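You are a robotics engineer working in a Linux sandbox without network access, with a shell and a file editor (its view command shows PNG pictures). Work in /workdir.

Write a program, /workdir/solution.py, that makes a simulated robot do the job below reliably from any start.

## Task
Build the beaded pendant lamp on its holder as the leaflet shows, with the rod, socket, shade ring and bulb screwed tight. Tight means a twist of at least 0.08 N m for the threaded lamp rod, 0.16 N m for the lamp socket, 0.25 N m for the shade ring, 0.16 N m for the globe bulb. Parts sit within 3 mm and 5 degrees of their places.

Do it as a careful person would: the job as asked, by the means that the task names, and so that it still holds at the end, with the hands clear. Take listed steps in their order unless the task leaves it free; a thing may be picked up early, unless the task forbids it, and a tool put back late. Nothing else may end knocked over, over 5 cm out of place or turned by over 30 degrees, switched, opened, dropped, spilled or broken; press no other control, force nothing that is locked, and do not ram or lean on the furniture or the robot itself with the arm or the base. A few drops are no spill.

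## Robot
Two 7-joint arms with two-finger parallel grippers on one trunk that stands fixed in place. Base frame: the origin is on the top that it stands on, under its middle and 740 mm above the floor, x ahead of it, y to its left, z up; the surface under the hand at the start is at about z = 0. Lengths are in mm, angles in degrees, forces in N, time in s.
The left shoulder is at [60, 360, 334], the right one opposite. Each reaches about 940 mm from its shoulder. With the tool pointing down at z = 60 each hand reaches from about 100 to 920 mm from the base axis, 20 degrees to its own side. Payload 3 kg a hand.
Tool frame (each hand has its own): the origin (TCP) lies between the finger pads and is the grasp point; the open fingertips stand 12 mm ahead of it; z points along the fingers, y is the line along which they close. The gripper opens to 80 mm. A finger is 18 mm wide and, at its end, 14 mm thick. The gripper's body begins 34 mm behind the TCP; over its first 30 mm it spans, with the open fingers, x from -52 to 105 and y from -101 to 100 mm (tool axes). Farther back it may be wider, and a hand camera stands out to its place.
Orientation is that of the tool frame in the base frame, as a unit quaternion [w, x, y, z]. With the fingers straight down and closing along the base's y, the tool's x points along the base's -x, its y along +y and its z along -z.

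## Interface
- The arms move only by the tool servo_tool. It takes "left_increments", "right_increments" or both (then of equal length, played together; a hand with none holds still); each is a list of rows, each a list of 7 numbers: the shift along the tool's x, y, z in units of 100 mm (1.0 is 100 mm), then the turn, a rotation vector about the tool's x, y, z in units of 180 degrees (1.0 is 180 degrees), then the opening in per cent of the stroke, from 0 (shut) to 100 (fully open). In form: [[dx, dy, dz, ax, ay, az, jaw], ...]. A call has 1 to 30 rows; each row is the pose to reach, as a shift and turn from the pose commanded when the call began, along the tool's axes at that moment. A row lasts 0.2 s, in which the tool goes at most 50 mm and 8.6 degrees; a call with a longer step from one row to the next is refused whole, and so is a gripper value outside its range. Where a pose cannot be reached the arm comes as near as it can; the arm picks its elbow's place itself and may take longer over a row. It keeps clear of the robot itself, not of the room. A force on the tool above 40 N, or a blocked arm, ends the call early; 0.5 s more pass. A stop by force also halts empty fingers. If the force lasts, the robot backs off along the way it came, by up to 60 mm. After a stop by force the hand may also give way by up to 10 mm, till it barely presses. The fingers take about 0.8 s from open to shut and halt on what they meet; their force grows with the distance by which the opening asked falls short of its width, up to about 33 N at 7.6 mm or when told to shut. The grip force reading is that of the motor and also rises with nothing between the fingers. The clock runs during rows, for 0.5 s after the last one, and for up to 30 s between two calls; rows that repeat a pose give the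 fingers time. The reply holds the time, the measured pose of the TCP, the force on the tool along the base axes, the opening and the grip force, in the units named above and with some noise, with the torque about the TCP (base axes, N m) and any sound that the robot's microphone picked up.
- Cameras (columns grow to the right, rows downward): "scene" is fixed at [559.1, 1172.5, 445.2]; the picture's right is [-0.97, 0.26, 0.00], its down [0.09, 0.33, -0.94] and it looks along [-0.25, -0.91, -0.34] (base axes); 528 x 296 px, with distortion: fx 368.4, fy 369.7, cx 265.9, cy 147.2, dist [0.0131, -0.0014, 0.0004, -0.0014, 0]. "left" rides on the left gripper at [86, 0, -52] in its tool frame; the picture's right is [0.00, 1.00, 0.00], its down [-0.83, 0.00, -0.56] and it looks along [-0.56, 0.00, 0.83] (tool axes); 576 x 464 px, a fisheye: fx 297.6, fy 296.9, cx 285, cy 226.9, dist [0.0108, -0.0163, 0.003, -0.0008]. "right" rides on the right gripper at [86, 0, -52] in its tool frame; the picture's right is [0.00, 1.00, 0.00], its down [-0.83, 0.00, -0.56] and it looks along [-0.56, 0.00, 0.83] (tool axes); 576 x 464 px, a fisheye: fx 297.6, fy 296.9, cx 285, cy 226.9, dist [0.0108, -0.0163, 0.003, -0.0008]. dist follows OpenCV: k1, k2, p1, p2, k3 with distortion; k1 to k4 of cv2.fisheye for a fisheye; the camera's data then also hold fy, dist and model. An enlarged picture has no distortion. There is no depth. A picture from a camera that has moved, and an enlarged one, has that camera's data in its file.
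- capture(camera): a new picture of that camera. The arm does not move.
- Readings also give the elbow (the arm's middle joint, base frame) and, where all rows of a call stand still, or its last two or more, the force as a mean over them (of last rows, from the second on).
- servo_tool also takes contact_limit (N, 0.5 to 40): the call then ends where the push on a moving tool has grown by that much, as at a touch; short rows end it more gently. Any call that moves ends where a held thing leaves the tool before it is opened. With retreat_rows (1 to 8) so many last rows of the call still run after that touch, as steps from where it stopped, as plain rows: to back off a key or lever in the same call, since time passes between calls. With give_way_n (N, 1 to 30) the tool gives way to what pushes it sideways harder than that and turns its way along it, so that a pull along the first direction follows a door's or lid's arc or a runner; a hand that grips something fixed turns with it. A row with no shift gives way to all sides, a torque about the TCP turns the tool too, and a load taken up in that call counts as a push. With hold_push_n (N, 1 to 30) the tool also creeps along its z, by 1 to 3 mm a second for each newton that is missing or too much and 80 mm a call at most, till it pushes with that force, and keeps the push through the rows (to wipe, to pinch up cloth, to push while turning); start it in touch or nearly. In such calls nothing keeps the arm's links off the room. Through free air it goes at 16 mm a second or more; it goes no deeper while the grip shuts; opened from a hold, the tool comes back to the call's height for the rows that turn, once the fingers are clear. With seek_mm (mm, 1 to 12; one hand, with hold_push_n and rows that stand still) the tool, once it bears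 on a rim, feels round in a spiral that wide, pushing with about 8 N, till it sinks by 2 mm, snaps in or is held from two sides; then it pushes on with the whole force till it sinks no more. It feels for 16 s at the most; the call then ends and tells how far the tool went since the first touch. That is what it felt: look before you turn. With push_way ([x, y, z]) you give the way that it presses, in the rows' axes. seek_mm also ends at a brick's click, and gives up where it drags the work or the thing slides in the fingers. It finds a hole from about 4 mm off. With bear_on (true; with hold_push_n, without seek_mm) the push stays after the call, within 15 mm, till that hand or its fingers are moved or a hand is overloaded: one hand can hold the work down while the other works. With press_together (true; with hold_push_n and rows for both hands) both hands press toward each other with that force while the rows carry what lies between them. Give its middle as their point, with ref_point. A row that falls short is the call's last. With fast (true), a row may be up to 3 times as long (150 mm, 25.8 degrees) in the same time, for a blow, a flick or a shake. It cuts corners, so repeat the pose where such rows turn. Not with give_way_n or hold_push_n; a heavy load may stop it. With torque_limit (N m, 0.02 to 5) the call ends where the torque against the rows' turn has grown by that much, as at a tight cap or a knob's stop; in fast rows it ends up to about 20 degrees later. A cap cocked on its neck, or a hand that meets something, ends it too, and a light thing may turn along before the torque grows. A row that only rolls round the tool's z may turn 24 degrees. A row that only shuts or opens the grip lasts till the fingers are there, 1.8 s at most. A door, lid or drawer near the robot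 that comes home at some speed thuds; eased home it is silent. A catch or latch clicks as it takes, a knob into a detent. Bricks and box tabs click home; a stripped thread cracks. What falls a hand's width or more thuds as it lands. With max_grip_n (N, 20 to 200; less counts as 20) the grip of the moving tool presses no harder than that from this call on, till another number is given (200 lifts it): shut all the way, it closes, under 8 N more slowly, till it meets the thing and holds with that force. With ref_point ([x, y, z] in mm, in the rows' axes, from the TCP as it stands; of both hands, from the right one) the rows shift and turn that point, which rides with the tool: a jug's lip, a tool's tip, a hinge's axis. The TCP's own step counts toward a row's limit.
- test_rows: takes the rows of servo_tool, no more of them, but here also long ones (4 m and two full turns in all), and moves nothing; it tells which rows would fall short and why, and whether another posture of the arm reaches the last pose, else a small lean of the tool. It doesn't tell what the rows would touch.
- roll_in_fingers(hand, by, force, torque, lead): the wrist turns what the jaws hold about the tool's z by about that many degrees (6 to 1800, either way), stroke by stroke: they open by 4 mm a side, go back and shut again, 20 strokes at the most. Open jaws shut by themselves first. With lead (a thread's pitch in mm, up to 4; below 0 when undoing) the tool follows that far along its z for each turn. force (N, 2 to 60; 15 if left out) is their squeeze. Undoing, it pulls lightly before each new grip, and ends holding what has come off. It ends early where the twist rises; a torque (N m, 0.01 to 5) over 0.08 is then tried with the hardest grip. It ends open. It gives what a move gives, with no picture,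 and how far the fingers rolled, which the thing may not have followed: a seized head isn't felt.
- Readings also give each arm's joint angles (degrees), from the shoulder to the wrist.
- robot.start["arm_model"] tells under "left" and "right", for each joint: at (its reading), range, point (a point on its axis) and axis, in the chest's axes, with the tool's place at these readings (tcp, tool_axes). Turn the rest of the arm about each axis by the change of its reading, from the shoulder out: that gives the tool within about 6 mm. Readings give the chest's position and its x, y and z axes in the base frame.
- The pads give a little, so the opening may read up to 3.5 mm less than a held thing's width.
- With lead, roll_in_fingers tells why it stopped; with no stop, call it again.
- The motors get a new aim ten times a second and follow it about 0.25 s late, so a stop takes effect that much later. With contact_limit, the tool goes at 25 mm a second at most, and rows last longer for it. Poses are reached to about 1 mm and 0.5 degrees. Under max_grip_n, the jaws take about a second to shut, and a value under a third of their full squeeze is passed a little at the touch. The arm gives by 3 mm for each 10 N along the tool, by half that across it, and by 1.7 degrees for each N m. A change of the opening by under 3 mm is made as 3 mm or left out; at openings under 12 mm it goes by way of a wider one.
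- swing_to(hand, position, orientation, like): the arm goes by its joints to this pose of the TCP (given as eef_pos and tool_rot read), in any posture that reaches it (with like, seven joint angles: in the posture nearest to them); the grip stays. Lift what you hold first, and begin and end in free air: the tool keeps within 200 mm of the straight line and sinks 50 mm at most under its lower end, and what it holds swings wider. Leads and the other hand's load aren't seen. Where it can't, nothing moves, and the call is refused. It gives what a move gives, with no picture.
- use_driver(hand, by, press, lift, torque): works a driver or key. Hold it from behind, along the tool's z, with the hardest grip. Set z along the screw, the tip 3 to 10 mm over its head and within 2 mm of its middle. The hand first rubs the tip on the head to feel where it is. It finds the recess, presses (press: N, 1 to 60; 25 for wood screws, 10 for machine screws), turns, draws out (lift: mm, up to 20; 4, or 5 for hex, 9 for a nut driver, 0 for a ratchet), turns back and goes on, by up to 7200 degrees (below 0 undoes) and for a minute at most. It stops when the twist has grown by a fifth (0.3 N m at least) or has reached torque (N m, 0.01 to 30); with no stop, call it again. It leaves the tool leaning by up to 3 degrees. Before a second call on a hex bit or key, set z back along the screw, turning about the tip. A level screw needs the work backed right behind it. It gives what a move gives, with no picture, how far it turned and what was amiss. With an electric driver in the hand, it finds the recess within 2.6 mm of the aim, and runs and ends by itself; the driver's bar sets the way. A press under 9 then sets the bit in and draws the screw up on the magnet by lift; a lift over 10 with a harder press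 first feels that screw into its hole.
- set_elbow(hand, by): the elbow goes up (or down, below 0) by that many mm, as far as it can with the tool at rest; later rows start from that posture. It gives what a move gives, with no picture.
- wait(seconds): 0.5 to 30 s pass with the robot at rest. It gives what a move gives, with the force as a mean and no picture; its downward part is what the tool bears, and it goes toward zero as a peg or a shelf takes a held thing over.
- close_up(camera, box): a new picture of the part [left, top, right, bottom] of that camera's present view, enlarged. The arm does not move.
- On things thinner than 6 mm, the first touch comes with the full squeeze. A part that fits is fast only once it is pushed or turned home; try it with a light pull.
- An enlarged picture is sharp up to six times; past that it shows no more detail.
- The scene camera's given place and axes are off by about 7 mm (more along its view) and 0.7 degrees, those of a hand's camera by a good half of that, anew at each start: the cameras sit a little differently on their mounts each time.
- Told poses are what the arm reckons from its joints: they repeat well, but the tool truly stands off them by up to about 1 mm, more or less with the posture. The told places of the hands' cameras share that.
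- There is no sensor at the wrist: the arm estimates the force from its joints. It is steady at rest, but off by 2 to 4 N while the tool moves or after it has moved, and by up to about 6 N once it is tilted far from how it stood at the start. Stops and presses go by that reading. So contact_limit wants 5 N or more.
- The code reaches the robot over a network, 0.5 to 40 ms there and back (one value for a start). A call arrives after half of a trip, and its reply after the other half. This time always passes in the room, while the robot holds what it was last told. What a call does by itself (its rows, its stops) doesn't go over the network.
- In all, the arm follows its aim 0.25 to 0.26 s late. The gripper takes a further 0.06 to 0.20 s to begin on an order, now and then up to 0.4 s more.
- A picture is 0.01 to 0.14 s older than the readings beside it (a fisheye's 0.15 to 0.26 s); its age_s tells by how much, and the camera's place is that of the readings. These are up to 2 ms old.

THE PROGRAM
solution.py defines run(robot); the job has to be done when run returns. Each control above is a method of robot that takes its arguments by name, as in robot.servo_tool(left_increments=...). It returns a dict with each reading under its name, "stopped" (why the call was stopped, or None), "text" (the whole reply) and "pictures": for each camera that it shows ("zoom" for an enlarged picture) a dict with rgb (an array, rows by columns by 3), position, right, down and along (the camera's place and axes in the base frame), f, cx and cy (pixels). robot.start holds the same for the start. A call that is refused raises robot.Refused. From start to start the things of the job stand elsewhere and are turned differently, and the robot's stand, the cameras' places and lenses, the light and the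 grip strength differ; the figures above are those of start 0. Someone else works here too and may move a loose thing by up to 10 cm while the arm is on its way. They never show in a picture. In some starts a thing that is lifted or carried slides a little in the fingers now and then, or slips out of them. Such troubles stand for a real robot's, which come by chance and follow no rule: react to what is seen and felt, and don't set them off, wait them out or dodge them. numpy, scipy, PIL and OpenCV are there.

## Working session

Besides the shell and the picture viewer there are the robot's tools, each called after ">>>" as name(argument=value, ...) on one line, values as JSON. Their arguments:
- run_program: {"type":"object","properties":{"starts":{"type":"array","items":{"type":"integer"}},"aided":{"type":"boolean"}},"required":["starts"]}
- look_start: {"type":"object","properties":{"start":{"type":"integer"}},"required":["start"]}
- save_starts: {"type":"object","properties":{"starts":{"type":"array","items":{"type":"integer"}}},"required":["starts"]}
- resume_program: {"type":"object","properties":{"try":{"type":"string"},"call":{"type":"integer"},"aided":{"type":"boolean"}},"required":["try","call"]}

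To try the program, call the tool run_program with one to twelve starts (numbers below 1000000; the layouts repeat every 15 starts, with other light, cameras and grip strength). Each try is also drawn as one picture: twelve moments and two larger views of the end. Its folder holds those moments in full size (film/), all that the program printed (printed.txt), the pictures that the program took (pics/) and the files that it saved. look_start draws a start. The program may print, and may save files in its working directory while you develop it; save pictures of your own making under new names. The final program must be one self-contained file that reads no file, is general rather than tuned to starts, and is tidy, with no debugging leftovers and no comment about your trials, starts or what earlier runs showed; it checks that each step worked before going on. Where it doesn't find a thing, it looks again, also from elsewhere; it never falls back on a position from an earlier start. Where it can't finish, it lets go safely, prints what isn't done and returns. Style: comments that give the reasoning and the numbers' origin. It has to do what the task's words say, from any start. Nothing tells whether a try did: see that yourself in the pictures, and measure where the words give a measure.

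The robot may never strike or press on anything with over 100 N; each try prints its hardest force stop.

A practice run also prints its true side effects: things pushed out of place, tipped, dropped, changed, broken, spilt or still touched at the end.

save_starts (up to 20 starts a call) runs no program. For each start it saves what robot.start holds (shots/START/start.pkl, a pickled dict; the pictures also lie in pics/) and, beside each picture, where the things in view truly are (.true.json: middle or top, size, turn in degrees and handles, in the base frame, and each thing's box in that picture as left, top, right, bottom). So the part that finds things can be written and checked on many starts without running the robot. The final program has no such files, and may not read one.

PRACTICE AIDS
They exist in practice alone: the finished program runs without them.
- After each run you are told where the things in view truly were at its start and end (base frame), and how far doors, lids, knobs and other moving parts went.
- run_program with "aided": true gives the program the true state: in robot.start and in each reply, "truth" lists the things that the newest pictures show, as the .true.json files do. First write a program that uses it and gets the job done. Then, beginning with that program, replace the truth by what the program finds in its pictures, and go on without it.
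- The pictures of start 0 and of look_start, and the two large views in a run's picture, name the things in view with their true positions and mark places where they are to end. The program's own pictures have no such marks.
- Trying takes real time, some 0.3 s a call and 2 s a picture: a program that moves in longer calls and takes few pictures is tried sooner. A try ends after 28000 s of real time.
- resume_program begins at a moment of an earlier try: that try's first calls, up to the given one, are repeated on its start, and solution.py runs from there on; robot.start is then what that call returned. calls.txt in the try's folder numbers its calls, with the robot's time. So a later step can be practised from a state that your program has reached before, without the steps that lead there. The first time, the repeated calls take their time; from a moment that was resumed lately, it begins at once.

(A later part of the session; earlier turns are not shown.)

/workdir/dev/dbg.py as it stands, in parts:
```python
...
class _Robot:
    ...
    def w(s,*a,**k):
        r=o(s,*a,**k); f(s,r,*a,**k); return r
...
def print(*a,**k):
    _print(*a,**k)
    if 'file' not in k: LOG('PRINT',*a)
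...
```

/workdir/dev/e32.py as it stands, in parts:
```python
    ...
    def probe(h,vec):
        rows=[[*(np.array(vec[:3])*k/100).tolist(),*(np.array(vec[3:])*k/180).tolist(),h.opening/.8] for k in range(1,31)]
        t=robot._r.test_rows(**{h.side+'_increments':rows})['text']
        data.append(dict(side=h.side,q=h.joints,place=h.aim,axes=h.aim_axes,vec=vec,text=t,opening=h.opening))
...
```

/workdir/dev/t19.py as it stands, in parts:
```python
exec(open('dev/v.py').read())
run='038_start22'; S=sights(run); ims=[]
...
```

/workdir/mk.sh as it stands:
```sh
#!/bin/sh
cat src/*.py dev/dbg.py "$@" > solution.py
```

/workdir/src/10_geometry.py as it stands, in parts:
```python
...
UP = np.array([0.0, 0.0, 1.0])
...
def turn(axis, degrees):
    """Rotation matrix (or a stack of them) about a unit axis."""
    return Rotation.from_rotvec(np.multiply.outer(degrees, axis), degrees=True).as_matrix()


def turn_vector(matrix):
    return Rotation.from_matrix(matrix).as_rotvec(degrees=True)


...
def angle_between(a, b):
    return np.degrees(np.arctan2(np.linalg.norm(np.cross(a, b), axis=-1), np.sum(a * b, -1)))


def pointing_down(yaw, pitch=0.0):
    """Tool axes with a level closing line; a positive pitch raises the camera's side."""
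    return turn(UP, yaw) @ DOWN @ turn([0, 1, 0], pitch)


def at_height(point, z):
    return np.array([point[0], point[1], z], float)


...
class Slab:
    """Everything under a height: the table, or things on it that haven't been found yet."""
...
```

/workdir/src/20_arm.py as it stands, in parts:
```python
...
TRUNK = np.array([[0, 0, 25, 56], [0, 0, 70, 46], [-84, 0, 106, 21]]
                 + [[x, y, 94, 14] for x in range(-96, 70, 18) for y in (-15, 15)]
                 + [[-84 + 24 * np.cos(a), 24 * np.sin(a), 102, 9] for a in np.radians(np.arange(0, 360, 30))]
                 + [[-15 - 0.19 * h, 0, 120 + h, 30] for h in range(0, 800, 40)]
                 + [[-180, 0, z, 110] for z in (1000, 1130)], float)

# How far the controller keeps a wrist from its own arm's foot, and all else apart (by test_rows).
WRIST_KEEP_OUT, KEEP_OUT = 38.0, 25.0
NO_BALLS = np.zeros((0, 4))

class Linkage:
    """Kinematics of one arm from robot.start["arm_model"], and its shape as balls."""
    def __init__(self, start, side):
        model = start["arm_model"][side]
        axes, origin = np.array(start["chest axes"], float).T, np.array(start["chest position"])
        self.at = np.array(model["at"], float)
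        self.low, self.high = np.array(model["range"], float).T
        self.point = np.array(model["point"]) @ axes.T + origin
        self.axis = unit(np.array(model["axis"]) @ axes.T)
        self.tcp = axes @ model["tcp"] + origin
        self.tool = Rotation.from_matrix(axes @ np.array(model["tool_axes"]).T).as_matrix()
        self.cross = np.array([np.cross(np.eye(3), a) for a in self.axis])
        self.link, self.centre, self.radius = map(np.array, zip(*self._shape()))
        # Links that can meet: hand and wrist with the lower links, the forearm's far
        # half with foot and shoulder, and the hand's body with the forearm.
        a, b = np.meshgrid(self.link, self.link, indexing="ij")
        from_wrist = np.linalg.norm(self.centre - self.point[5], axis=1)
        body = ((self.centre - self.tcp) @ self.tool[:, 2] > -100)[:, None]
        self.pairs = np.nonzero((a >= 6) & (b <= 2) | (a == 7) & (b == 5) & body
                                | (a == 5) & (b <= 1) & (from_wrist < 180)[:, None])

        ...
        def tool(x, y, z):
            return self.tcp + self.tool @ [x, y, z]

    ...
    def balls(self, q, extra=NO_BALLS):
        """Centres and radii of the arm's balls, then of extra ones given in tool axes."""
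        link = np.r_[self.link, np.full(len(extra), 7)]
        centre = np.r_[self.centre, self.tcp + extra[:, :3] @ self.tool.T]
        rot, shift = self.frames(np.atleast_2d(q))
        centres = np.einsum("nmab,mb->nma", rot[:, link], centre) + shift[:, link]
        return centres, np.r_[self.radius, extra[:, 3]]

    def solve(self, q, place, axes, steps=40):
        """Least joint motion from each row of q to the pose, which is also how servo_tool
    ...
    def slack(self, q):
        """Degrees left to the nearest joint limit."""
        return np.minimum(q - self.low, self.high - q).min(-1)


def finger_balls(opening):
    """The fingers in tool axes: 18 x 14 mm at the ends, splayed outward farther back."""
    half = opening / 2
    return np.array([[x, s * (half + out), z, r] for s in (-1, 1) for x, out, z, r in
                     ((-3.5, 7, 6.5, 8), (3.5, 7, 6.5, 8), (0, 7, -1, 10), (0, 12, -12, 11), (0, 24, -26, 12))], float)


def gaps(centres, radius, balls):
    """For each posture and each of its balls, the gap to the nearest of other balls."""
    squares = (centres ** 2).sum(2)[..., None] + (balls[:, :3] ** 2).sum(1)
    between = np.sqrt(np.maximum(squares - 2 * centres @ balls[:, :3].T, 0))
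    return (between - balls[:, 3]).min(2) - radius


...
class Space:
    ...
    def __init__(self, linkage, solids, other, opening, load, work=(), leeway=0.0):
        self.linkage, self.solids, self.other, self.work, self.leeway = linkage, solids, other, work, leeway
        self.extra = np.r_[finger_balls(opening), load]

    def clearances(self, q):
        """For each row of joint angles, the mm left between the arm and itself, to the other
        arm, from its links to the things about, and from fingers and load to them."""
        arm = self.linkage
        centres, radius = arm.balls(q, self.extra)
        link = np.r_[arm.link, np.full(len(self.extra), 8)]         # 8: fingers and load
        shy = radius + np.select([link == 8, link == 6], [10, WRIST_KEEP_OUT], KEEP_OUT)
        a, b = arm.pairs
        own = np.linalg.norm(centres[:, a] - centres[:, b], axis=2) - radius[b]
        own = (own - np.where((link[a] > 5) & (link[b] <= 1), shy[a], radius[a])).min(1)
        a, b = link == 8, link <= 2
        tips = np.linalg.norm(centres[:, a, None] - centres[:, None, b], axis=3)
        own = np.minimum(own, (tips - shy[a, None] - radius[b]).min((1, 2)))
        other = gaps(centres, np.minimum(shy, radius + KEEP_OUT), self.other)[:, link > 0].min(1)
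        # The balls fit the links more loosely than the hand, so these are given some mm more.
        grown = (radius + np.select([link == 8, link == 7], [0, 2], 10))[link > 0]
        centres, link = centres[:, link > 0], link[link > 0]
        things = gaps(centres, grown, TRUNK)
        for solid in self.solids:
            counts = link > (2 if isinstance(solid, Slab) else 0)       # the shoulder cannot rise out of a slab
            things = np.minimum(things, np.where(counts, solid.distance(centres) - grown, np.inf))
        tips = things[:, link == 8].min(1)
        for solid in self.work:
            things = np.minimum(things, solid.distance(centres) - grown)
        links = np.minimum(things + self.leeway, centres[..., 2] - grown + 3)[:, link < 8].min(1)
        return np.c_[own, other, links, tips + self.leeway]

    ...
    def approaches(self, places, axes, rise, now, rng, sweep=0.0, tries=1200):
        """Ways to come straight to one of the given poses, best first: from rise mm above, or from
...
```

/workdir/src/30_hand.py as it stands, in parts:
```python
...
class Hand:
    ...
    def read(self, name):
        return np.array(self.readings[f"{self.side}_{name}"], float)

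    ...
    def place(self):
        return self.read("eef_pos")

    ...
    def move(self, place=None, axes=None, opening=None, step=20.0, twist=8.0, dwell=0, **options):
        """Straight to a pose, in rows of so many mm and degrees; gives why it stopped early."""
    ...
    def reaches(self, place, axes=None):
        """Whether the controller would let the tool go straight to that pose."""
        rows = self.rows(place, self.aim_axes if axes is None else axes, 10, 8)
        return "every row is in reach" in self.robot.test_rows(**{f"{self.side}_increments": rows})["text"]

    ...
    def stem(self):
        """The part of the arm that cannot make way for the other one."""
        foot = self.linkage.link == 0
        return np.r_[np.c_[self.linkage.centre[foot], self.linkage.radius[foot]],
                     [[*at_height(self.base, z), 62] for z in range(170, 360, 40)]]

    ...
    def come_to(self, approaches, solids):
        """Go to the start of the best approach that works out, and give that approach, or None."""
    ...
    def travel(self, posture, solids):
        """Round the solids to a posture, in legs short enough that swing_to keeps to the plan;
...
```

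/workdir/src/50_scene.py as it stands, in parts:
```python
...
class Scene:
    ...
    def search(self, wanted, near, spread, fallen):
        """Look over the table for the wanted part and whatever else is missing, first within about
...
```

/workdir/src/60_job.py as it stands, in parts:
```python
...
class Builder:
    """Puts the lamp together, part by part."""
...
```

```bash
cd /workdir && python -c "
import pickle,glob
D=pickle.load(open(glob.glob('runs/036*/probe.pkl')[0],'rb'))
import re
seen=set()
for d in D:
    t=d['text']; k=re.sub(r'[-\d.,]+','',t).replace(' ','')
    if k not in seen: seen.add(k); print(t[:700],'\n')
"; grep -h test_rows runs/03[0-7]*/log.txt | sed 's/[-0-9.,]\+//g; s/  */ /g' | cut -c1-200 | sort | uniq -c | sort -rn | head
```

```text
left hand would fall short: row 2, 3, 4, 5, 6, 7, 8, 9, 10, 11, 12, 13, 14, 15, 16, 17, 18, 19, 20, 21, 22, 23, 24, 25, 26, 27, 28, 29, 30 (row 2: the arm would meet the robot's body; short by 4.0 mm and 0.0 degrees; no clear posture reaches the last pose from here) 

left hand would fall short: row 11, 12, 13, 14, 15, 16, 17, 18, 19, 20, 21, 22, 23, 24, 25, 26, 27, 28, 29, 30 (row 11: joint 4 at its end (1 is at the shoulder); short by 3.0 mm and 0.0 degrees; no clear posture reaches the last pose from here) 

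left hand would fall short: row 19, 20, 21, 22, 23, 24, 25, 26, 27, 28, 29, 30 (row 19: the arm would meet the robot's body; short by 4.0 mm and 0.0 degrees; no clear posture reaches the last pose from here; it does with the tool turned by [-23.0, 20.0, 0.0] degrees about the base axes) 

left hand would fall short: row 11, 12, 13, 14, 15, 16, 17, 18, 19, 20, 21, 22, 23, 24, 25, 26, 27, 28, 29, 30 (row 11: joint 4, 7 at its end (1 is at the shoulder); short by 5.0 mm and 0.0 degrees; no clear posture reaches the last pose from here; it does with the tool turned by [-23.0, 20.0, 0.0] degrees about the base axes) 

     10 [ s] test_rows left hand would fall short: row (row : the arm would meet the robot's body; short by mm and degrees; no clear posture reaches the last
      6 [ s] test_rows left hand would fall short: row (row : the arm would meet the other arm; short by mm and degrees; another posture of the arm reaches the last pose
      6 [ s] test_rows left hand would fall short: row (row : the arm would meet the other arm; short by mm and degrees; another posture of the arm reaches the las
      3 [ s] test_rows left hand would fall short: row (row : the arm would meet the other arm; short by mm and degrees; another posture of the arm reache
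      2 [ s] test_rows left hand would fall short: row (row : the arm would meet the other arm; short by mm and degrees; another posture of the arm reaches 
      1 [ s] test_rows right hand would fall short: row (row : the arm would meet the other arm; short by mm and degrees; no clear posture reaches the last pose from her
      1 [ s] test_rows right hand would fall short: row (row : the arm would meet the other arm; short by mm and degrees; another posture of the arm reaches the la
      1 [ s] test_rows left hand would fall short: row (row : the arm would meet the other arm; short by mm and degrees; another posture of the arm reaches the last p
      1 [ s] test_rows left hand would fall short: row (row : the arm would meet the other arm; short by mm and degrees; another posture of the arm reaches the 
      1 [ s] test_rows left hand would fall short: row (row : the arm would meet the other arm; short by mm and degrees; another posture of the arm reaches the
```

```bash
cd /workdir && cat > dev/e34.py <<'E'

def run(robot):
    robot=_Robot(robot); b=Builder(robot); L,R=b.hands; data=[]
    solids=[Slab(280)]; rng=np.random.default_rng(int(abs(L.place[0]*10)))
    for h in b.hands: h.move(at_height(h.place,max(390,h.place[2])))
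    L.move(opening=57)
    R.travel(np.array([-90,-20,0,95,0,90,-45.]),solids)
    ways=L.approaches(np.array([[260,-150,400.]]),pointing_down(np.array([-45.]),20),0,solids); L.come_to(ways,solids)
    t0=time.time(); arm=L.linkage; stem=R.stem()
    while len(data)<900 and time.time()-t0<900:
        heading=rng.uniform(0,100); p=R.base+rng.uniform(90,260)*turn(UP,heading)[:,0]+rng.uniform(10,70)*UP
        ax=pointing_down(heading+rng.uniform(-180,180),rng.uniform(-45,65))
        q,ok=arm.solve(np.r_[[L.joints],L.joints+rng.normal(0,40,(15,7))].clip(arm.low,arm.high),p,ax)
        if not ok.any(): continue
        q=q[ok]; c,r=arm.balls(q,finger_balls(57)); g=gaps(c,r,stem).min(1)
        sl=arm.slack(q); 
        if not (sl>8).any(): continue
        k=np.where(sl>8,g,-99).argmax()
        if not 12<g[k]<75: continue
        row=[*(L.aim_axes.T@(p-L.aim)/100).tolist(),*(turn_vector(L.aim_axes.T@ax)/180).tolist(),L.opening/.8]
        t=robot._r.test_rows(left_increments=[row])['text']
        data.append(dict(p=p,axes=ax,text=t,q=q[k],g=g[k],qr=R.joints))
    pickle.dump(data,open('probe.pkl','wb')); print(len(data))
E
./mk.sh dev/e34.py; python -c "import solution"
```

```text
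(no output)
```

>>> run_program(starts=[6,7])

```text
start 6: the program ran to its end; ended at 101 s after 908 calls; force stops 0; side effects: none; picture: runs/039_start6/film.png
truly, at the start (base frame, mm): pendant canopy middle [447.0, 471.0, 20.0], turned -99.0 degrees; brass collar middle [274.0, 145.0, 6.0], turned -106.0 degrees; large ribbed bead middle [212.0, 287.0, 21.0], turned -62.0 degrees; brass collar middle [299.0, 248.0, 6.0], turned -83.0 degrees; medium ribbed bead middle [148.0, 461.0, 18.0], turned -62.0 degrees; brass collar middle [370.0, 31.0, 6.0], turned -73.0 degrees; small ribbed bead middle [303.0, 306.0, 14.0], turned -83.0 degrees; socket cup middle [283.0, -159.0, 7.0], turned -79.0 degrees; drum shade middle [422.0, -198.0, 20.0], turned -104.0 degrees; threaded lamp rod middle [400.0, -314.0, 111.0], turned -90.0 degrees; lamp socket middle [138.0, -246.0, 24.0], turned -93.0 degrees; shade ring middle [196.0, -372.0, 7.0], turned -118.0 degrees; globe bulb middle [400.0, -372.0, 44.0], turned -90.0 degrees; leaflet middle [536.0, 133.0, 133.0], turned -85.0 degrees
truly, at the end (base frame, mm): pendant canopy middle [447.0, 471.0, 20.0], turned -99.0 degrees; brass collar middle [274.0, 145.0, 6.0], turned -106.0 degrees; large ribbed bead middle [212.0, 287.0, 21.0], turned -62.0 degrees; brass collar middle [299.0, 248.0, 6.0], turned -83.0 degrees; medium ribbed bead middle [148.0, 461.0, 18.0], turned -62.0 degrees; brass collar middle [370.0, 31.0, 6.0], turned -73.0 degrees; small ribbed bead middle [303.0, 306.0, 14.0], turned -83.0 degrees; socket cup middle [283.0, -159.0, 7.0], turned -79.0 degrees; drum shade middle [422.0, -198.0, 20.0], turned -104.0 degrees; threaded lamp rod middle [400.0, -314.0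, 111.0], turned -90.0 degrees; lamp socket middle [138.0, -246.0, 24.0], turned -93.0 degrees; shade ring middle [196.0, -372.0, 7.0], turned -118.0 degrees; globe bulb middle [400.0, -372.0, 44.0], turned -90.0 degrees
900

start 7: the program ran to its end; ended at 81 s after 909 calls; force stops 0; side effects: none; picture: runs/039_start7/film.png
truly, at the start (base frame, mm): pendant canopy middle [403.0, 477.0, 20.0], turned -84.0 degrees; brass collar middle [374.0, 110.0, 6.0], turned -125.0 degrees; large ribbed bead middle [190.0, 285.0, 21.0], turned -93.0 degrees; brass collar middle [201.0, 218.0, 6.0], turned -105.0 degrees; medium ribbed bead middle [360.0, 348.0, 18.0], turned -127.0 degrees; brass collar middle [292.0, 176.0, 6.0], turned -56.0 degrees; small ribbed bead middle [244.0, 397.0, 14.0], turned -123.0 degrees; socket cup middle [234.0, -152.0, 7.0], turned -71.0 degrees; drum shade middle [495.0, -150.0, 20.0], turned -97.0 degrees; threaded lamp rod middle [400.0, -314.0, 111.0], turned -90.0 degrees; lamp socket middle [352.0, -185.0, 24.0], turned -91.0 degrees; shade ring middle [191.0, -234.0, 7.0], turned -88.0 degrees; globe bulb middle [400.0, -372.0, 44.0], turned -90.0 degrees; leaflet middle [584.0, 212.0, 133.0], turned -89.0 degrees
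truly, at the end (base frame, mm): pendant canopy middle [403.0, 477.0, 20.0], turned -84.0 degrees; brass collar middle [374.0, 110.0, 6.0], turned -125.0 degrees; brass collar middle [201.0, 218.0, 6.0], turned -105.0 degrees; medium ribbed bead middle [360.0, 348.0, 18.0], turned -127.0 degrees; brass collar middle [292.0, 176.0, 6.0], turned -56.0 degrees; small ribbed bead middle [244.0, 397.0, 14.0], turned -123.0 degrees; socket cup middle [234.0, -152.0, 7.0], turned -71.0 degrees; drum shade middle [495.0, -150.0, 20.0], turned -97.0 degrees; threaded lamp rod middle [400.0, -314.0, 111.0], turned -90.0 degrees; lamp socket middle [352.0, -185.0, 24.0], turned -91.0 degrees; shade ring middle [191.0, -234.0, 7.0], turned -88.0 degrees; globe bulb middle [400.0, -372.0, 44.0], turned -90.0 degrees
900
```

```bash
cd /workdir; cat > dev/t22.py <<'E'
exec(open('dev/v.py').read())
import re
D=sum((pickle.load(open(f'runs/039_start{k}/probe.pkl','rb')) for k in (6,7)),[])
print(Counter(re.sub(r'[-\d.,]+','',d['text'])[:220] for d in D).most_common(12))
ok=np.array([('every row' in d['text']) or ('another posture' in d['text']) for d in D]); g=np.array([d['g'] for d in D])
for lo in range(10,75,5): m=(g>=lo)&(g<lo+5); print(lo,m.sum(),ok[m].mean().round(2))
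E
python dev/t22.py
```

```text
[('every row is in reach', 785), ("left hand would fall short: row  (row : the arm would meet the robot's body; short by  mm and  degrees; no clear posture reaches the last pose from here; it does with the tool turned by [  ] degrees about the base axes)", 465), ('left hand would fall short: row  (row : the arm would meet the other arm; short by  mm and  degrees; no clear posture reaches the last pose from here; it does with the tool turned by [  ] degrees about the base axes)', 228), ('left hand would fall short: row  (row : the arm would meet the other arm; short by  mm and  degrees; another posture of the arm reaches the last pose)', 147), ("left hand would fall short: row  (row : the arm would meet the robot's body; short by  mm and  degrees; another posture of the arm reaches the last pose)", 108), ("left hand would fall short: row  (row : the arm would meet the robot's body; short by  mm and  degrees; no clear posture reaches the last pose from here)", 43), ('left hand would fall short: row  (row : the arm would meet the other arm; short by  mm and  degrees; no clear posture reaches the last pose from here)', 10), ('left hand would fall short: row  (row : joint  at its end ( is at the shoulder); short by  mm and  degrees; another posture of the arm reaches the last pose)', 6), ('left hand would fall short: row  (row : joint  at its end ( is at the shoulder); short by  mm and  degrees; no clear posture reaches the last pose from here; it does with the tool turned by [  ] degrees about the base ax', 6), ('left hand would fall short: row  (row : joint   at its end ( is at the shoulder); short by  mm and  degrees; no clear posture reaches the last pose from here; it does with the tool turned by [  ] degrees about the base a', 2)]
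10 103 0.15
15 177 0.07
20 145 0.12
25 142 0.2
30 144 0.28
35 139 0.59
40 148 0.86
45 125 0.86
50 153 0.91
55 151 0.91
60 133 0.9
65 124 0.93
70 116 0.91
```

```bash
cd /workdir && cat >> dev/t22.py <<'E'
S=pickle.load(open('shots/6/start.pkl','rb')); A=Linkage(S,'left'); B=Linkage(S,'right'); base=at_height(B.point[1],0)
body=np.array([ok[i] or "robot's body" in d['text'] for i,d in enumerate(D)])
P=np.array([d['p'] for d in D]); X=np.array([d['axes'] for d in D])
print('other-arm fails',(~body).sum(),'gap',np.percentile(g[~body],[10,50,90]))
from scipy.optimize import minimize
# capsule along tool z from z0 to z1 with radius r; obstacle: vertical line at base
def horiz(pt): w=P+X@np.array(pt,float); return np.hypot(*(w-base)[:,:2].T),w[:,2]
def model(x):
    out=[]
    for px,py,pz,r in x.reshape(-1,4):
        for s in (1,-1): out.append(horiz([px,s*py,pz])[0]-r)
    return np.min(out,0)
def loss(x,m): d=model(x)[m]*np.where(ok[m],1,-1); return np.log(1/(0.03+0.94/(1+np.exp(-np.clip(d/2,-50,50))))).mean()
for init in ([0,0,-207,150, 0,60,-70,120, 86,0,-55,110, 0,30,0,90],[0,0,-207,150, 0,0,-120,150,0,60,-70,120, 86,0,-55,110, 0,0,0,100,-42,0,-60,110]):
    r=minimize(loss,np.array(init,float),args=(body,),method='Powell'); d=model(r.x)
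    print(r.fun,((d>0)==ok)[body].mean(),'false ok',((d>0)&~ok)[body].sum(),'false no',((d<0)&ok).sum()); print(r.x.reshape(-1,4).round())
E
python dev/t22.py | tail -16
```

```text
60 133 0.9
65 124 0.93
70 116 0.91
other-arm fails 246 gap [14.55 25.38 51.55]
0.26765414668801696 0.9176319176319176 false ok 89 false no 39
[[   1.   52.  -50.  148.]
 [   0.   95. -112.  110.]
 [ 104.   11.  -69.  106.]
 [   0.   30.    0.   90.]]
0.23177589833413761 0.9330759330759331 false ok 80 false no 24
[[   1.   90. -113.  113.]
 [   1.   74.  -53.  132.]
 [   0.   60.  -70.  120.]
 [ 120.   19.  -67.   89.]
 [   9.   51.    6.  103.]
 [ -37.   12.  -40.  118.]]
```

```bash
cd /workdir && cat > dev/t23.py <<'E'
exec(open('dev/t22.py').read().split("print(Counter")[0])
np.set_printoptions(precision=0)
ok=np.array([('every row' in d['text']) or ('another posture' in d['text']) for d in D]); g=np.array([d['g'] for d in D])
S=pickle.load(open('shots/6/start.pkl','rb')); A=Linkage(S,'left'); B=Linkage(S,'right'); base=at_height(B.point[1],0)
P=np.array([d['p'] for d in D]); X=np.array([d['axes'] for d in D]); Q=np.array([d['q'] for d in D])
c,r=A.balls(Q,finger_balls(57)); link=np.r_[A.link,[8]*10]
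loc=np.einsum('ab,mb->ma',X[0].T,c[0]-P[0])
H=np.hypot(*(c-base)[...,:2].transpose(2,0,1))
for i in np.nonzero(link>=6)[0]:
    o=np.argsort(H[ok,i])[:40:8]; print(i,link[i],loc[i],r[i],(H[ok,i][o]-r[i]),'z',c[ok,i,2][o])
print()
for i in np.nonzero(~ok&(g>50))[0][:25]:
    d=D[i]; print(round(g[i]),P[i]-base,'lean',round(angle_between(X[i][:,2],-UP)),Q[i],re.search(r'\(row 1: (.*)',d['text']).group(1)[9:75])
E
python dev/t23.py
```

```text
30 6 [  65.  -59. -207.] 52.0 [118. 130. 141. 146. 150.] z [235. 219. 203. 237. 221.]
31 6 [  33.  -30. -207.] 54.0 [ 99. 105. 115. 120. 124.] z [207. 206. 232. 192. 215.]
32 6 [   0.    0. -243.] 48.0 [73. 75. 80. 85. 90.] z [230. 245. 204. 257. 293.]
33 6 [   0.    0. -207.] 50.0 [81. 88. 92. 96. 99.] z [224. 245. 188. 211. 248.]
34 6 [   0.    0. -170.] 48.0 [ 93. 104. 107. 111. 113.] z [188. 161. 218. 178. 221.]
35 7 [   0.    0. -128.] 47.0 [105. 116. 120. 123. 126.] z [148. 195. 165. 172. 171.]
36 7 [   0.  -58. -124.] 30.0 [ 95. 104. 107. 111. 116.] z [172. 180. 153. 144.  86.]
37 7 [   0.   58. -124.] 30.0 [107. 112. 115. 117. 118.] z [159. 143. 178. 153. 133.]
38 7 [ 86.   0. -55.] 23.0 [ 76.  94.  97. 100. 102.] z [150. 153. 145. 106. 168.]
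39 7 [ 97.   0. -46.] 9.0 [ 76.  95.  99. 103. 105.] z [152. 150. 141. 112. 119.]
40 7 [ 62.   0. -85.] 15.0 [114. 126. 129. 131. 132.] z [171. 146. 165.  99. 148.]
41 7 [-42. -10. -47.] 18.0 [ 96. 103. 107. 110. 113.] z [122.  82. 109.  71. 112.]
42 7 [-42. -10. -70.] 18.0 [ 98. 106. 111. 114. 117.] z [140.  94.  92.  85.  88.]
43 7 [-42.  10. -47.] 18.0 [ 96. 106. 109. 112. 114.] z [79. 84. 82. 65. 58.]
44 7 [-42.  10. -70.] 18.0 [100. 110. 114. 117. 118.] z [ 93. 103.  92.  93. 121.]
45 7 [  0. -72. -86.] 32.0 [ 95. 103. 105. 106. 108.] z [135. 112. 155. 129.  89.]
46 7 [  0. -36. -86.] 32.0 [112. 122. 126. 128. 131.] z [112. 118.  96. 149. 110.]
47 7 [  0.   0. -86.] 32.0 [128. 135. 137. 139. 141.] z [153.  92.  96. 143. 131.]
48 7 [  0.  36. -86.] 32.0 [111. 126. 129. 133. 135.] z [140. 135. 100. 100. 126.]
49 7 [  0.  72. -86.] 32.0 [ 97. 104. 106. 108. 110.] z [100. 129. 121. 124.  95.]
50 7 [ -0. -80. -58.] 25.0 [103. 105. 106. 108. 108.] z [121.  65.  82.  89. 102.]
51 7 [  0. -48. -58.] 25.0 [111. 121. 127. 130. 131.] z [113. 104.  67.  68. 114.]
52 7 [  0. -16. -58.] 25.0 [123. 131. 135. 139. 141.] z [113. 125.  91.  77.  60.]
53 7 [  0.  16. -58.] 25.0 [121. 134. 138. 141. 143.] z [ 65. 108. 104.  99.  92.]
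54 7 [  0.  48. -58.] 25.0 [110. 124. 128. 130. 131.] z [112.  67. 126. 105. 112.]
55 7 [  0.  80. -58.] 25.0 [ 97. 103. 107. 108. 110.] z [ 86. 115. 104.  99. 109.]
56 8 [ -4. -35.   7.] 8.0 [ 91. 110. 115. 119. 122.] z [ 9. 35. 41.  9. 36.]
57 8 [  3. -35.   7.] 8.0 [ 88. 109. 115. 120. 124.] z [15. 41. 38. 49. 36.]
58 8 [ -0. -35.  -1.] 10.0 [ 94. 112. 118. 121. 124.] z [15. 35. 26. 12. 43.]
59 8 [ -0. -40. -12.] 11.0 [103. 117. 121. 125. 129.] z [20. 25. 44. 31. 31.]
60 8 [ -0. -52. -26.] 12.0 [110. 121. 125. 129. 131.] z [41. 44. 39. 42. 35.]
61 8 [-3. 35.  6.] 8.0 [ 95. 110. 114. 119. 121.] z [13. 59. 52. 49. 49.]
62 8 [ 4. 35.  6.] 8.0 [100. 109. 113. 116. 122.] z [ 9. 47. 53. 56. 62.]
63 8 [ 0. 35. -1.] 10.0 [ 99. 113. 117. 120. 125.] z [18. 25. 38. 57. 29.]
64 8 [  0.  40. -12.] 11.0 [102. 117. 123. 124. 128.] z [27. 33. 30. 73. 55.]
65 8 [  0.  52. -26.] 12.0 [106. 118. 126. 130. 132.] z [38. 89. 71. 35. 62.]

58 [-26. 211.  68.] lean 33 [146.  32. -47. 137. -35.  18. -65.] ould meet the other arm; short by 271.0 mm and 107.0 degrees; no c
73 [ 78. 177.  34.] lean 47 [ 103.   33.  -19.  125. -147.   22.   -5.] ould meet the robot's body; short by 50.0 mm and 22.0 degrees; no 
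54 [ 16. 182.  28.] lean 60 [ 131.   39.  -33.  130. -128.   35.    0.] ould meet the robot's body; short by 102.0 mm and 42.0 degrees; no
73 [-28. 203.  66.] lean 24 [123.  26. -32. 137. -53.   6. 102.] ould meet the robot's body; short by 11.0 mm and 1.0 degrees; no c
59 [-26. 234.  56.] lean 29 [-10. -56. 119. 133.  39.  35. -99.] ould meet the other arm; short by 252.0 mm and 83.0 degrees; no cl
64 [-12. 186.  65.] lean 38 [150.  49. -43. 120. 136.  -4. -70.] t its end (1 is at the shoulder); short by 47.0 mm and 7.0 degrees
73 [123. 175.  16.] lean 38 [  56.   37.   18.  123. -130.   24.  -41.] ould meet the robot's body; short by 24.0 mm and 10.0 degrees; no 
69 [-14. 240.  29.] lean 1 [132.  32. -34. 136.  48.  24.  59.] ould meet the robot's body; short by 24.0 mm and 3.0 degrees; no c
56 [223.   8.  67.] lean 2 [ 45.  67.  45.  69. -47.  64.  -3.] ould meet the other arm; short by 231.0 mm and 32.0 degrees; no cl
54 [211.  38.  51.] lean 15 [ 59.  50.  17.  91. -41.  38.  79.] ould meet the other arm; short by 56.0 mm and 6.0 degrees; no clea
60 [ -8. 247.  20.] lean 26 [-31. -42. 134. 135.  14.  26. 104.] ould meet the robot's body; short by 109.0 mm and 17.0 degrees; no
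64 [  6. 195.  33.] lean 44 [ -1. -88. 120. 129. 124.  23. -20.] ould meet the robot's body; short by 53.0 mm and 8.0 degrees; no c
56 [-24. 233.  45.] lean 24 [149.  38. -46. 134.  10.  28. 103.] ould meet the robot's body; short by 93.0 mm and 14.0 degrees; no 
56 [-24. 209.  58.] lean 24 [142.  33. -43. 139.  -7.  10. -96.] ould meet the other arm; short by 261.0 mm and 104.0 degrees; no c
51 [-12. 234.  18.] lean 11 [ -31.  -44.  134.  133.   51.   25. -122.] ould meet the robot's body; short by 8.0 mm and 3.0 degrees; no cl
51 [154.  14.  58.] lean 28 [  48.   84.   62.   46.  -40.   89. -121.] ould meet the other arm; short by 14.0 mm and 6.0 degrees; no clea
54 [ 65. 156.  20.] lean 36 [126.  46. -35. 116. 150.  11.  64.] ould meet the robot's body; short by 4.0 mm and 1.0 degrees; no cl
52 [  8. 248.  50.] lean 63 [124.  38. -18. 121. -48.  67. -27.] ould meet the other arm; short by 271.0 mm and 88.0 degrees; no cl
74 [  2. 258.  21.] lean 33 [ -4. -88. 109. 124.  64.  68.  88.] ould meet the robot's body; short by 121.0 mm and 25.0 degrees; no
71 [ 92. 216.  23.] lean 61 [ 100.   35.   -7.  131. -100.   54.  -16.] ould meet the other arm; short by 269.0 mm and 109.0 degrees; no c
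71 [ 38. 186.  49.] lean 48 [ 130.   37.  -39.  127. -140.   17.    5.] ould meet the robot's body; short by 66.0 mm and 28.0 degrees; no 
74 [ 34. 180.  40.] lean 40 [  87.   30.   -2.  125. -151.   16.  -18.] ould meet the robot's body; short by 29.0 mm and 11.0 degrees; no 
73 [  7. 258.  18.] lean 30 [152.  46. -49. 135.  16.  28. 105.] ould meet the robot's body; short by 115.0 mm and 19.0 degrees; no
54 [207.  34.  68.] lean 17 [  78.   45.   -5.   96.  -18.   28. -121.] ould meet the other arm; short by 178.0 mm and 79.0 degrees; no cl
67 [-14. 243.  28.] lean 23 [148.  41. -46. 132.  18.  33. -70.] ould meet the other arm; short by 214.0 mm and 57.0 degrees; no cl
```

```bash
cd /workdir && cat > dev/t24.py <<'E'
exec(open('dev/t23.py').read().split("for i in np.nonzero(link")[0])
np.set_printoptions(precision=2)
body=np.array([ok[i] or "robot's body" in d['text'] for i,d in enumerate(D)])
m=body&(P[:,1]<-190)
for name,sel in (('all',link>=7),):
  G=(H-r)[:,sel].min(1)
  for lo in range(84,124,3): k=m&(G>=lo)&(G<lo+3); print(name,lo,k.sum(),ok[k].mean().round(2))
which=np.nonzero(link>=7)[0][(H-r)[:,link>=7].argmin(1)]
for grp,ids in dict(flange=[35,36,37],cam=[38,39,40],box=range(41,45),palm=range(45,56),fing=range(56,66)).items():
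    print(grp,[(lo,int(k.sum()),float(ok[k].mean().round(1))) for lo in range(88,124,4) for k in [m&np.isin(which,ids)&(G>=lo)&(G<lo+4)] if k.sum()])
# trunk
m=body&(G>115); gt=gaps(c,r,TRUNK)[:,link>=5].min(1)
print([(lo,int(k.sum()),float(ok[k].mean().round(1))) for lo in range(-30,100,10) for k in [m&(gt>=lo)&(gt<lo+10)] if k.sum()])
E
python dev/t24.py
```

```text
all 84 45 0.02
all 87 47 0.02
all 90 42 0.05
all 93 43 0.19
all 96 30 0.33
all 99 33 0.52
all 102 56 0.64
all 105 39 0.9
all 108 52 0.96
all 111 53 0.96
all 114 55 0.96
all 117 48 0.96
all 120 46 0.98
all 123 53 1.0
flange [(88, 3, 0.0), (100, 2, 0.0), (104, 2, 1.0), (108, 4, 1.0), (112, 1, 1.0), (116, 7, 1.0), (120, 1, 1.0)]
cam [(88, 19, 0.1), (92, 15, 0.4), (96, 16, 0.6), (100, 17, 0.9), (104, 19, 0.9), (108, 20, 0.9), (112, 20, 1.0), (116, 20, 1.0), (120, 15, 1.0)]
box [(88, 4, 0.0), (92, 11, 0.1), (96, 5, 1.0), (100, 9, 1.0), (104, 5, 1.0), (108, 14, 1.0), (112, 11, 1.0), (116, 13, 0.9), (120, 5, 1.0)]
palm [(88, 26, 0.0), (92, 23, 0.0), (96, 19, 0.1), (100, 27, 0.5), (104, 23, 0.7), (108, 24, 1.0), (112, 34, 1.0), (116, 26, 1.0), (120, 33, 1.0)]
fing [(88, 6, 0.0), (92, 11, 0.1), (96, 4, 0.0), (100, 5, 0.6), (104, 5, 0.4), (108, 5, 0.8), (112, 5, 1.0), (116, 4, 1.0), (120, 7, 1.0)]
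[(-30, 27, 0.7), (-20, 24, 0.9), (-10, 20, 1.0), (0, 29, 0.9), (10, 21, 1.0), (20, 28, 1.0), (30, 27, 1.0), (40, 28, 1.0), (50, 24, 1.0), (60, 20, 1.0), (70, 25, 1.0), (80, 14, 1.0), (90, 25, 1.0)]
```

```bash
cd /workdir; python -c "
import json,glob
f=glob.glob('shots/7/pics/*.true.json')[0]; d=json.load(open(f)); print(json.dumps(d)[:1500])
"; for r in runs/03[0-8]_start*; do echo $r $(grep -c 'let go' $r/log.txt) $(grep -c 'slipped out' $r/log.txt) $(grep -c 'no longer\|jaws shut' $r/log.txt); done 2>/dev/null; grep -h "  hold" runs/03[578]_start*/log.txt | awk '{print $4,$5,$6,$7,$8,$9,$10,$11,$12}' | sort | uniq | shuf -n 5
```

```text
{"time_s": 0.0, "things": [{"name": "pendant canopy", "centre": [403.0, 477.0, 20.0], "size": [120.0, 120.0, 40.0], "yaw": -84.0, "tilt": 0, "foot_top_z": [0.0, 40.0], "box": [101, 121, 141, 159]}, {"name": "brass collar", "centre": [374.0, 110.0, 6.0], "size": [24.0, 24.0, 12.0], "yaw": -125.0, "tilt": 0, "foot_top_z": [0.0, 12.0], "box": [231, 108, 239, 116]}, {"name": "large ribbed bead", "centre": [190.0, 285.0, 21.0], "size": [51.0, 51.0, 42.0], "yaw": -93.0, "tilt": 0, "foot_top_z": [0.0, 42.0], "box": [190, 176, 207, 193]}, {"name": "brass collar", "centre": [201.0, 218.0, 6.0], "size": [24.0, 24.0, 12.0], "yaw": -105.0, "tilt": 0, "foot_top_z": [0.0, 12.0], "box": [215, 171, 223, 179]}, {"name": "medium ribbed bead", "centre": [360.0, 348.0, 18.0], "size": [42.0, 42.0, 35.0], "yaw": -127.0, "tilt": 0, "foot_top_z": [0.0, 35.0], "box": [156, 133, 171, 146]}, {"name": "brass collar", "centre": [292.0, 176.0, 6.0], "size": [24.0, 24.0, 12.0], "yaw": -56.0, "tilt": 0, "foot_top_z": [0.0, 12.0], "box": [219, 139, 227, 147]}, {"name": "small ribbed bead", "centre": [244.0, 397.0, 14.0], "size": [34.0, 34.0, 28.0], "yaw": -123.0,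 "tilt": 0, "foot_top_z": [0.0, 28.0], "box": [153, 174, 164, 185]}, {"name": "socket cup", "centre": [234.0, -152.0, 7.0], "size": [47.0, 47.0, 14.0], "yaw": -71.0, "tilt": 0, "foot_top_z": [0.0, 14.0], "box": [320, 120, 335, 135]}, {"name": "drum shade", "centre": [495.0, -150.0, 20.0], "size": [140.0, 140.0, 40.0], "yaw": -97.0, "tilt": 0, "foot_t
runs/030_start13 13 1 0
runs/030_start28 13 0 0
runs/031_start15 1 0 0
runs/031_start18 1 0 0
runs/032_start15 0 0 0
runs/033_start15 0 0 0
runs/034_start15 11 0 2
runs/034_start18 0 0 0
runs/035_start15 11 0 1
runs/035_start16 0 0 0
runs/035_start18 4 0 0
runs/035_start26 13 0 0
runs/036_start6 0 0 0
runs/037_start15 13 0 0
runs/037_start18 13 0 0
runs/037_start21 13 0 0
runs/037_start24 13 0 0
runs/038_start17 13 0 0
runs/038_start19 13 0 1
runs/038_start20 13 0 1
runs/038_start22 6 1 2
runs/038_start23 13 0 0
runs/038_start36 9 3 0
[ -0. -1. 183.6] [-0.018, -0.006, -1.0] w 9.4
[-0.6 -1.5 15.4] [0.34, -0.006, -0.941] w 22.6 
[-15.4 -0.8 16.5] [0.637, -0.003, -0.771] w 50.1 
[ 1.7 66.7 30.9] [-0.006, 0.006, -1.0] w 2.2
[-0.4 -0.2 13.2] [0.006, 0.004, -1.0] w 46.2 
```

```bash
cd /workdir && cat dev/ed.py && cat > tmp/ed.py <<'E'
exec(open('dev/ed.py').read())
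sub('src/20_arm.py',
('''# How far the controller keeps a wrist from its own arm's foot, and all else apart (by test_rows).
WRIST_KEEP_OUT, KEEP_OUT = 38.0, 25.0
''','''# How far the controller keeps a hand from the axis of either arm's foot, a wrist from its own
# arm's foot, and all else apart (by test_rows).
FOOT_KEEP_OUT, WRIST_KEEP_OUT, KEEP_OUT = 101.0, 38.0, 25.0
'''),
('''        other = gaps(centres, np.minimum(shy''','''        hand = slice(np.argmax(link == 7), len(link) - len(self.load))
        feet = np.array([[arm.point[1, 0], y, z, FOOT_KEEP_OUT] for y in arm.point[1, 1] * np.array([-1, 1])
                         for z in range(15, 170, 30)])
        own = np.minimum(own, gaps(centres[:, hand], radius[hand], feet).min(1))
        other = gaps(centres, np.minimum(shy'''),
('''        self.extra = np.r_[finger_balls(opening), load]
''','''        self.load, self.extra = load, np.r_[finger_balls(opening), load]
'''))
E
python tmp/ed.py && (python dev/t18.py 0 1 2 3 4 5 6 7 & python dev/t18.py 8 9 10 11 12 13 14; wait)
```

```text
def sub(f,*pairs):
    s=open(f).read()
    for a,b in pairs:
        assert s.count(a)==1,(f,a,s.count(a)); s=s.replace(a,b)
    open(f,'w').write(s)
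def between(f,a,b,new):
    s=open(f).read(); i=s.index(a); j=s.index(b,i) if b else len(s); open(f,'w').write(s[:i]+new+s[j:])
8 0.99 0.74 rod:r(26)[19,18] cano:l(20) coll:r40(38) larg:r-30(43) coll:r(30) medi:l47(47) coll:r(21) smal:r(25) sock:l(27) sock:l(20)[18,17] shad:r(17) shad:r47!(59)[29,29] bulb:r(37)[21,21] 84s
9 1.01 0.82 rod:r(25)[20,18] cano:l(21) coll:r20(51) larg:r(29) coll:r(31) medi:l(40) coll:r(23) smal:r(22) sock:l(31) sock:l(27)[19,17] shad:r(21) shad:r(40)[31,29] bulb:r(37)[22,21] 48s
0 0.88 0.73 rod:r(46)[-,-] cano:l40(20) coll:l40(55) larg:l47(30) coll:r(26) medi:l40(20) coll:l40(22) smal:l40(19) sock:r(26) sock:r-15(38)[-,-] shad:r(24) + + + + shad:NONE!(-1)[-,-] bulb:l40(33)[-,-] 152s
10 1.06 0.74 rod:l(21)[18,20] cano:l(20) coll:l(25) larg:r-15(31) coll:r(26) medi:l(40) coll:r(20) smal:r(19) sock:l(28) sock:l(20)[17,19] shad:r(17) shad:l(24)[28,31] bulb:r(39)[21,23] 34s
1 1.08 0.73 rod:r(27)[20,19] cano:l(25) coll:r(30) larg:r(22) coll:r(25) medi:l(45) coll:r(18) smal:r-15(34) sock:l(26) sock:r(29)[18,18] shad:r(18) shad:l(25)[30,30] bulb:r(38)[22,22] 36s
11 1.00 0.70 rod:r(25)[16,26] cano:l(23) coll:l(33) larg:r(23) coll:l(21) medi:l(43) coll:l(26) smal:r40(42) sock:l(30) sock:l(32)[15,23] shad:r(18) shad:l(26)[27,35] bulb:r(32)[19,26] 51s
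2 0.95 0.74 rod:l(19)[20,20] cano:l(29) coll:r20(42) larg:r-15(29) coll:r(38) medi:l(44) coll:r(31) smal:r(20) sock:l(28) sock:r(26)[18,18] shad:r(21) shad:l-15(43)[30,30] bulb:r(38)[22,22] 62s
12 0.96 0.70 rod:l(20)[19,21] cano:l(18) coll:l(45) larg:r(22) coll:l(34) medi:l(41) coll:r(17) smal:l(39) sock:l(33) sock:l(26)[17,19] shad:r(19) shad:l(22)[29,31] bulb:r(40)[20,23] 36s
13 0.91 0.76 rod:l(18)[21,20] cano:l(20) coll:r20(49) larg:r(24) coll:l20(36) medi:l47(51) coll:l(39) smal:r(22) sock:l(22) sock:l(17)[19,19] shad:r(17) shad:l(22)[31,30] bulb:r(38)[23,22] 68s
3 0.86 0.71 rod:r(46)[-,-] cano:l40(19) coll:l40(58) larg:l40(19) + coll:l-8!(69) medi:l40(19) coll:r-15(33) smal:l40(20) sock:r(28) sock:r(46)[-,-] shad:r(29) shad:r-15(62)[-,-] bulb:l40(33)[-,-] 111s
14 1.02 0.75 rod:r(26)[19,19] cano:l(21) coll:r(41) larg:r(25) coll:r(29) medi:l47(41) coll:r-15(29) smal:l(37) sock:l(24) sock:l(21)[18,18] shad:r(17) shad:l(23)[30,30] bulb:r(38)[22,22] 43s
4 0.99 0.75 rod:l(19)[20,19] cano:l(20) coll:r-15(39) larg:r(36) coll:r(25) medi:l47(56) coll:l(29) smal:l(39) sock:l(37) sock:l(18)[19,18] shad:r(20) shad:l(30)[30,30] bulb:r(39)[22,22] 42s
5 0.98 0.77 rod:r(26)[20,19] cano:l(24) coll:r20(39) larg:r(28) coll:r(33) medi:l-15(53) coll:r(29) smal:l(39) sock:l(50) sock:l(18)[18,18] shad:r(20) shad:r(50)[30,30] bulb:r(38)[22,22] 46s
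6 1.01 0.74 rod:r(26)[19,19] cano:l(19) coll:l20(36) larg:r(36) coll:r(34) medi:l-30(98) coll:r(21) smal:r(20) sock:l(27) sock:l-30(39)[17,18] shad:r(19) shad:r47!(69)[29,30] bulb:r(38)[21,22] 70s
7 1.03 0.74 rod:r(26)[20,21] cano:l(23) coll:l(32) larg:r-30(37) coll:r(25) medi:r(23) coll:r(19) smal:l(46) sock:l(25) sock:l(18)[18,20] shad:r(16) shad:l(23)[30,29] bulb:r(38)[22,21] 51s
```

```bash
cd /workdir && cat > dev/t25.py <<'E'
exec(open('dev/v.py').read())
import re
np.set_printoptions(precision=0)
S=pickle.load(open('shots/6/start.pkl','rb')); A={s:Linkage(S,s) for s in('left','right')}
out=[]
for f in sorted(glob.glob('runs/03[578]_start*/log.txt')):
    last=''
    for l in open(f):
        if 'PLAN' in l: last=l.split('PLAN')[1].strip()
        m=re.search(r'come_to (left|right) \((\d+), array\(\[(.*?)\]\), array\(\[(.*?)\]\)',l)
        if m:
            q=np.array(eval(m.group(4))); a=A[m.group(1)]; c,r=a.balls(q,finger_balls(50)); link=np.r_[a.link,[8]*10]; c=c[0][link>=7]; r=r[link>=7]
            for s in A:
                b=at_height(A[s].point[1],0); d=np.hypot(np.hypot(*(c-b)[:,:2].T),np.maximum(c[:,2]-165,0))-r
                if d.min()<108: out.append((round(d.min(),1),f[5:16],'own' if s==m.group(1) else 'other',int(d.argmin())+35,last[:60]))
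for o in sorted(out): print(*o)
E
python dev/t25.py; grep -E 'PLAN (shade ring|medium)' runs/03[78]*/log.txt | cut -c1-130
```

```text
96.4 037_start21 own 38 medium bead [148.9 461.6  -0.3] left (47, True)
97.1 038_start19 own 38 medium bead [143.2 474.   -0.3] left (40, True)
98.4 037_start21 own 43 shade ring [ 196.4 -372.1    0.2] right (-15, True)
99.3 038_start36 own 38 medium bead [148.9 460.7  -0.3] left (47, True)
100.8 037_start21 other 38 socket [ 138.2 -245.7   -0.1] left (47, True)
101.2 038_start22 other 43 large bead [189.7 284.6  -0.2] right (-15, True)
101.8 035_start26 other 55 small bead [201.7 310.3  -0.2] right (-15, True)
102.0 038_start23 own 41 shade ring [ 200.3 -374.5    0.2] right (-15, True)
102.1 037_start18 other 43 socket [ 30.1 198.2  -0.2] right (0, True)
106.3 038_start17 other 41 shade ring [ 199.2 -317.9    0.1] left (-15, True)
106.7 038_start17 other 41 large bead [198.3 277.2  -0. ] right (0, True)
107.6 038_start20 own 38 medium bead [145.4 482.9  -0.4] left (47, True)
107.9 035_start15 own 38 collar [212.  384.8  -0.1] left (40, True)
runs/037_start15/log.txt:[318 497s] PLAN medium bead [547.9 576.4  -0.3] left (40, True)
runs/037_start15/log.txt:[567 954s] PLAN shade ring [-109.4   -4.     0.1] None (0, False)
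runs/037_start15/log.txt:[598 1034s] PLAN shade ring [-190.    23.2    0.2] right (0, True)
runs/037_start18/log.txt:[405 654s] PLAN medium bead [523.7 612.4  -0.2] left (40, True)
runs/037_start18/log.txt:[649 1030s] PLAN shade ring [-54.7  82.3   0. ] right (-15, True)
runs/037_start21/log.txt:[294 429s] PLAN medium bead [148.9 461.6  -0.3] left (47, True)
runs/037_start21/log.txt:[726 959s] PLAN shade ring [ 196.4 -372.1    0.2] left (-15, True)
runs/037_start21/log.txt:[738 989s] PLAN shade ring [ 196.4 -372.1    0.2] right (-15, True)
runs/037_start24/log.txt:[288 444s] PLAN medium bead [250.8 482.   -0.3] left (0, True)
runs/037_start24/log.txt:[531 812s] PLAN shade ring [ 268.9 -361.5    0.2] left (0, True)
runs/038_start17/log.txt:[295 450s] PLAN medium bead [233.  469.9  -0.2] left (40, True)
runs/038_start17/log.txt:[544 809s] PLAN shade ring [ 199.2 -317.9    0.1] left (-15, True)
runs/038_start19/log.txt:[293 441s] PLAN medium bead [143.2 474.   -0.3] left (40, True)
runs/038_start19/log.txt:[544 828s] PLAN shade ring [ 275.8 -355.8    0.1] right (0, True)
runs/038_start20/log.txt:[307 457s] PLAN medium bead [145.4 482.9  -0.4] left (47, True)
runs/038_start20/log.txt:[565 832s] PLAN shade ring [ 237.5 -363.1    0.2] right (0, True)
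runs/038_start22/log.txt:[318 456s] PLAN medium bead [359.8 347.9  -0.2] right (0, True)
runs/038_start22/log.txt:[379 520s] PLAN medium bead [369.1 335.3  17.7] left (-45, True)
runs/038_start22/log.txt:[480 692s] PLAN medium bead [410.  90.   0.] left (0, True)
runs/038_start22/log.txt:[499 711s] PLAN medium bead [409.2 110.   18.1] left (-65, True)
runs/038_start23/log.txt:[305 467s] PLAN medium bead [201.7 426.2  -0.3] left (-8, True)
runs/038_start23/log.txt:[535 820s] PLAN shade ring [ 200.3 -374.5    0.2] right (-15, True)
runs/038_start36/log.txt:[333 490s] PLAN medium bead [148.9 460.7  -0.3] left (47, True)
```

```bash
cd /workdir && cat > tmp/ed.py <<'E'
exec(open('dev/ed.py').read())
sub('src/20_arm.py',
('FOOT_KEEP_OUT, WRIST_KEEP_OUT, KEEP_OUT = 101.0, 38.0, 25.0','FOOT_KEEP_OUT, WRIST_KEEP_OUT, KEEP_OUT = 96.0, 38.0, 25.0'),
('''        hand = slice(np.argmax(link == 7), len(link) - len(self.load))
        feet = np.array([[arm.point[1, 0], y, z, FOOT_KEEP_OUT] for y in arm.point[1, 1] * np.array([-1, 1])
                         for z in range(15, 170, 30)])
        own = np.minimum(own, gaps(centres[:, hand], radius[hand], feet).min(1))
''','''        own = np.minimum(own, gaps(centres[:, self.hand], radius[self.hand] + self.corners, arm.feet).min(1))
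'''),
('''        self.load, self.extra = load, np.r_[finger_balls(opening), load]
''','''        fingers = finger_balls(opening)
        self.extra = np.r_[fingers, load]
        self.hand = slice(np.argmax(linkage.link == 7), len(linkage.link) + len(fingers))
        # Toward its ends, the palm has corners that stand up to 8 mm out from its balls.
        self.corners = np.abs(np.r_[(linkage.centre - linkage.tcp) @ linkage.tool[:, 1], fingers[:, 1]])[self.hand] / 10
'''),
('''        # Links that can meet: hand''','''        x, y, _ = self.point[1]
        self.feet = np.array([[x, side * y, z, FOOT_KEEP_OUT] for side in (-1, 1) for z in range(15, 170, 30)])
        # Links that can meet: hand'''))
E
python tmp/ed.py && (python dev/t18.py 6 3 4 & python dev/t18.py 8 0 5; wait)
```

```text
6 1.01 0.74 rod:r(26)[19,19] cano:l(19) coll:l20(36) larg:r(33) coll:r(34) medi:l47(61) coll:r(21) smal:r(20) sock:l(27) sock:l-30(35)[17,18] shad:r(19) shad:r47!(58)[29,30] bulb:r(38)[21,22] 80s
8 0.99 0.74 rod:r(26)[19,18] cano:l(20) coll:r40(38) larg:r-30(41) coll:r(30) medi:l-8(60) coll:r(20) smal:r(25) sock:l(27) sock:l(20)[18,17] shad:r(17) shad:r-15(74)[29,29] bulb:r(37)[21,21] 103s
3 0.86 0.71 rod:r(46)[-,-] cano:l40(19) coll:l40(58) larg:l40(19) + coll:l-8!(69) medi:l40(19) coll:r-15(33) smal:l40(20) sock:r(28) sock:r(40)[-,-] shad:r(29) shad:r-15(66)[-,-] bulb:r(56)[-,-] 120s
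4 0.99 0.75 rod:l(19)[20,19] cano:l(20) coll:r-15(39) larg:r(34) coll:r(25) medi:l47(60) coll:l(29) smal:l(39) sock:l(37) sock:l(18)[19,18] shad:r(20) shad:l(30)[30,30] bulb:r(39)[22,22] 49s
0 0.88 0.73 rod:r(46)[-,-] cano:l40(20) coll:l47(56) larg:l47(30) coll:r(26) medi:l40(20) coll:l40(22) smal:l40(19) sock:r(26) sock:r-15(36)[-,-] shad:r(24) + + + + shad:NONE!(-1)[-,-] bulb:r(57)[-,-] 156s
5 0.98 0.77 rod:r(26)[20,19] cano:l(24) coll:r20(39) larg:r(28) coll:r(33) medi:l47(48) coll:r(29) smal:l(38) sock:l(50) sock:l(18)[18,18] shad:r(20) shad:r(49)[30,30] bulb:r(38)[22,22] 55s
```

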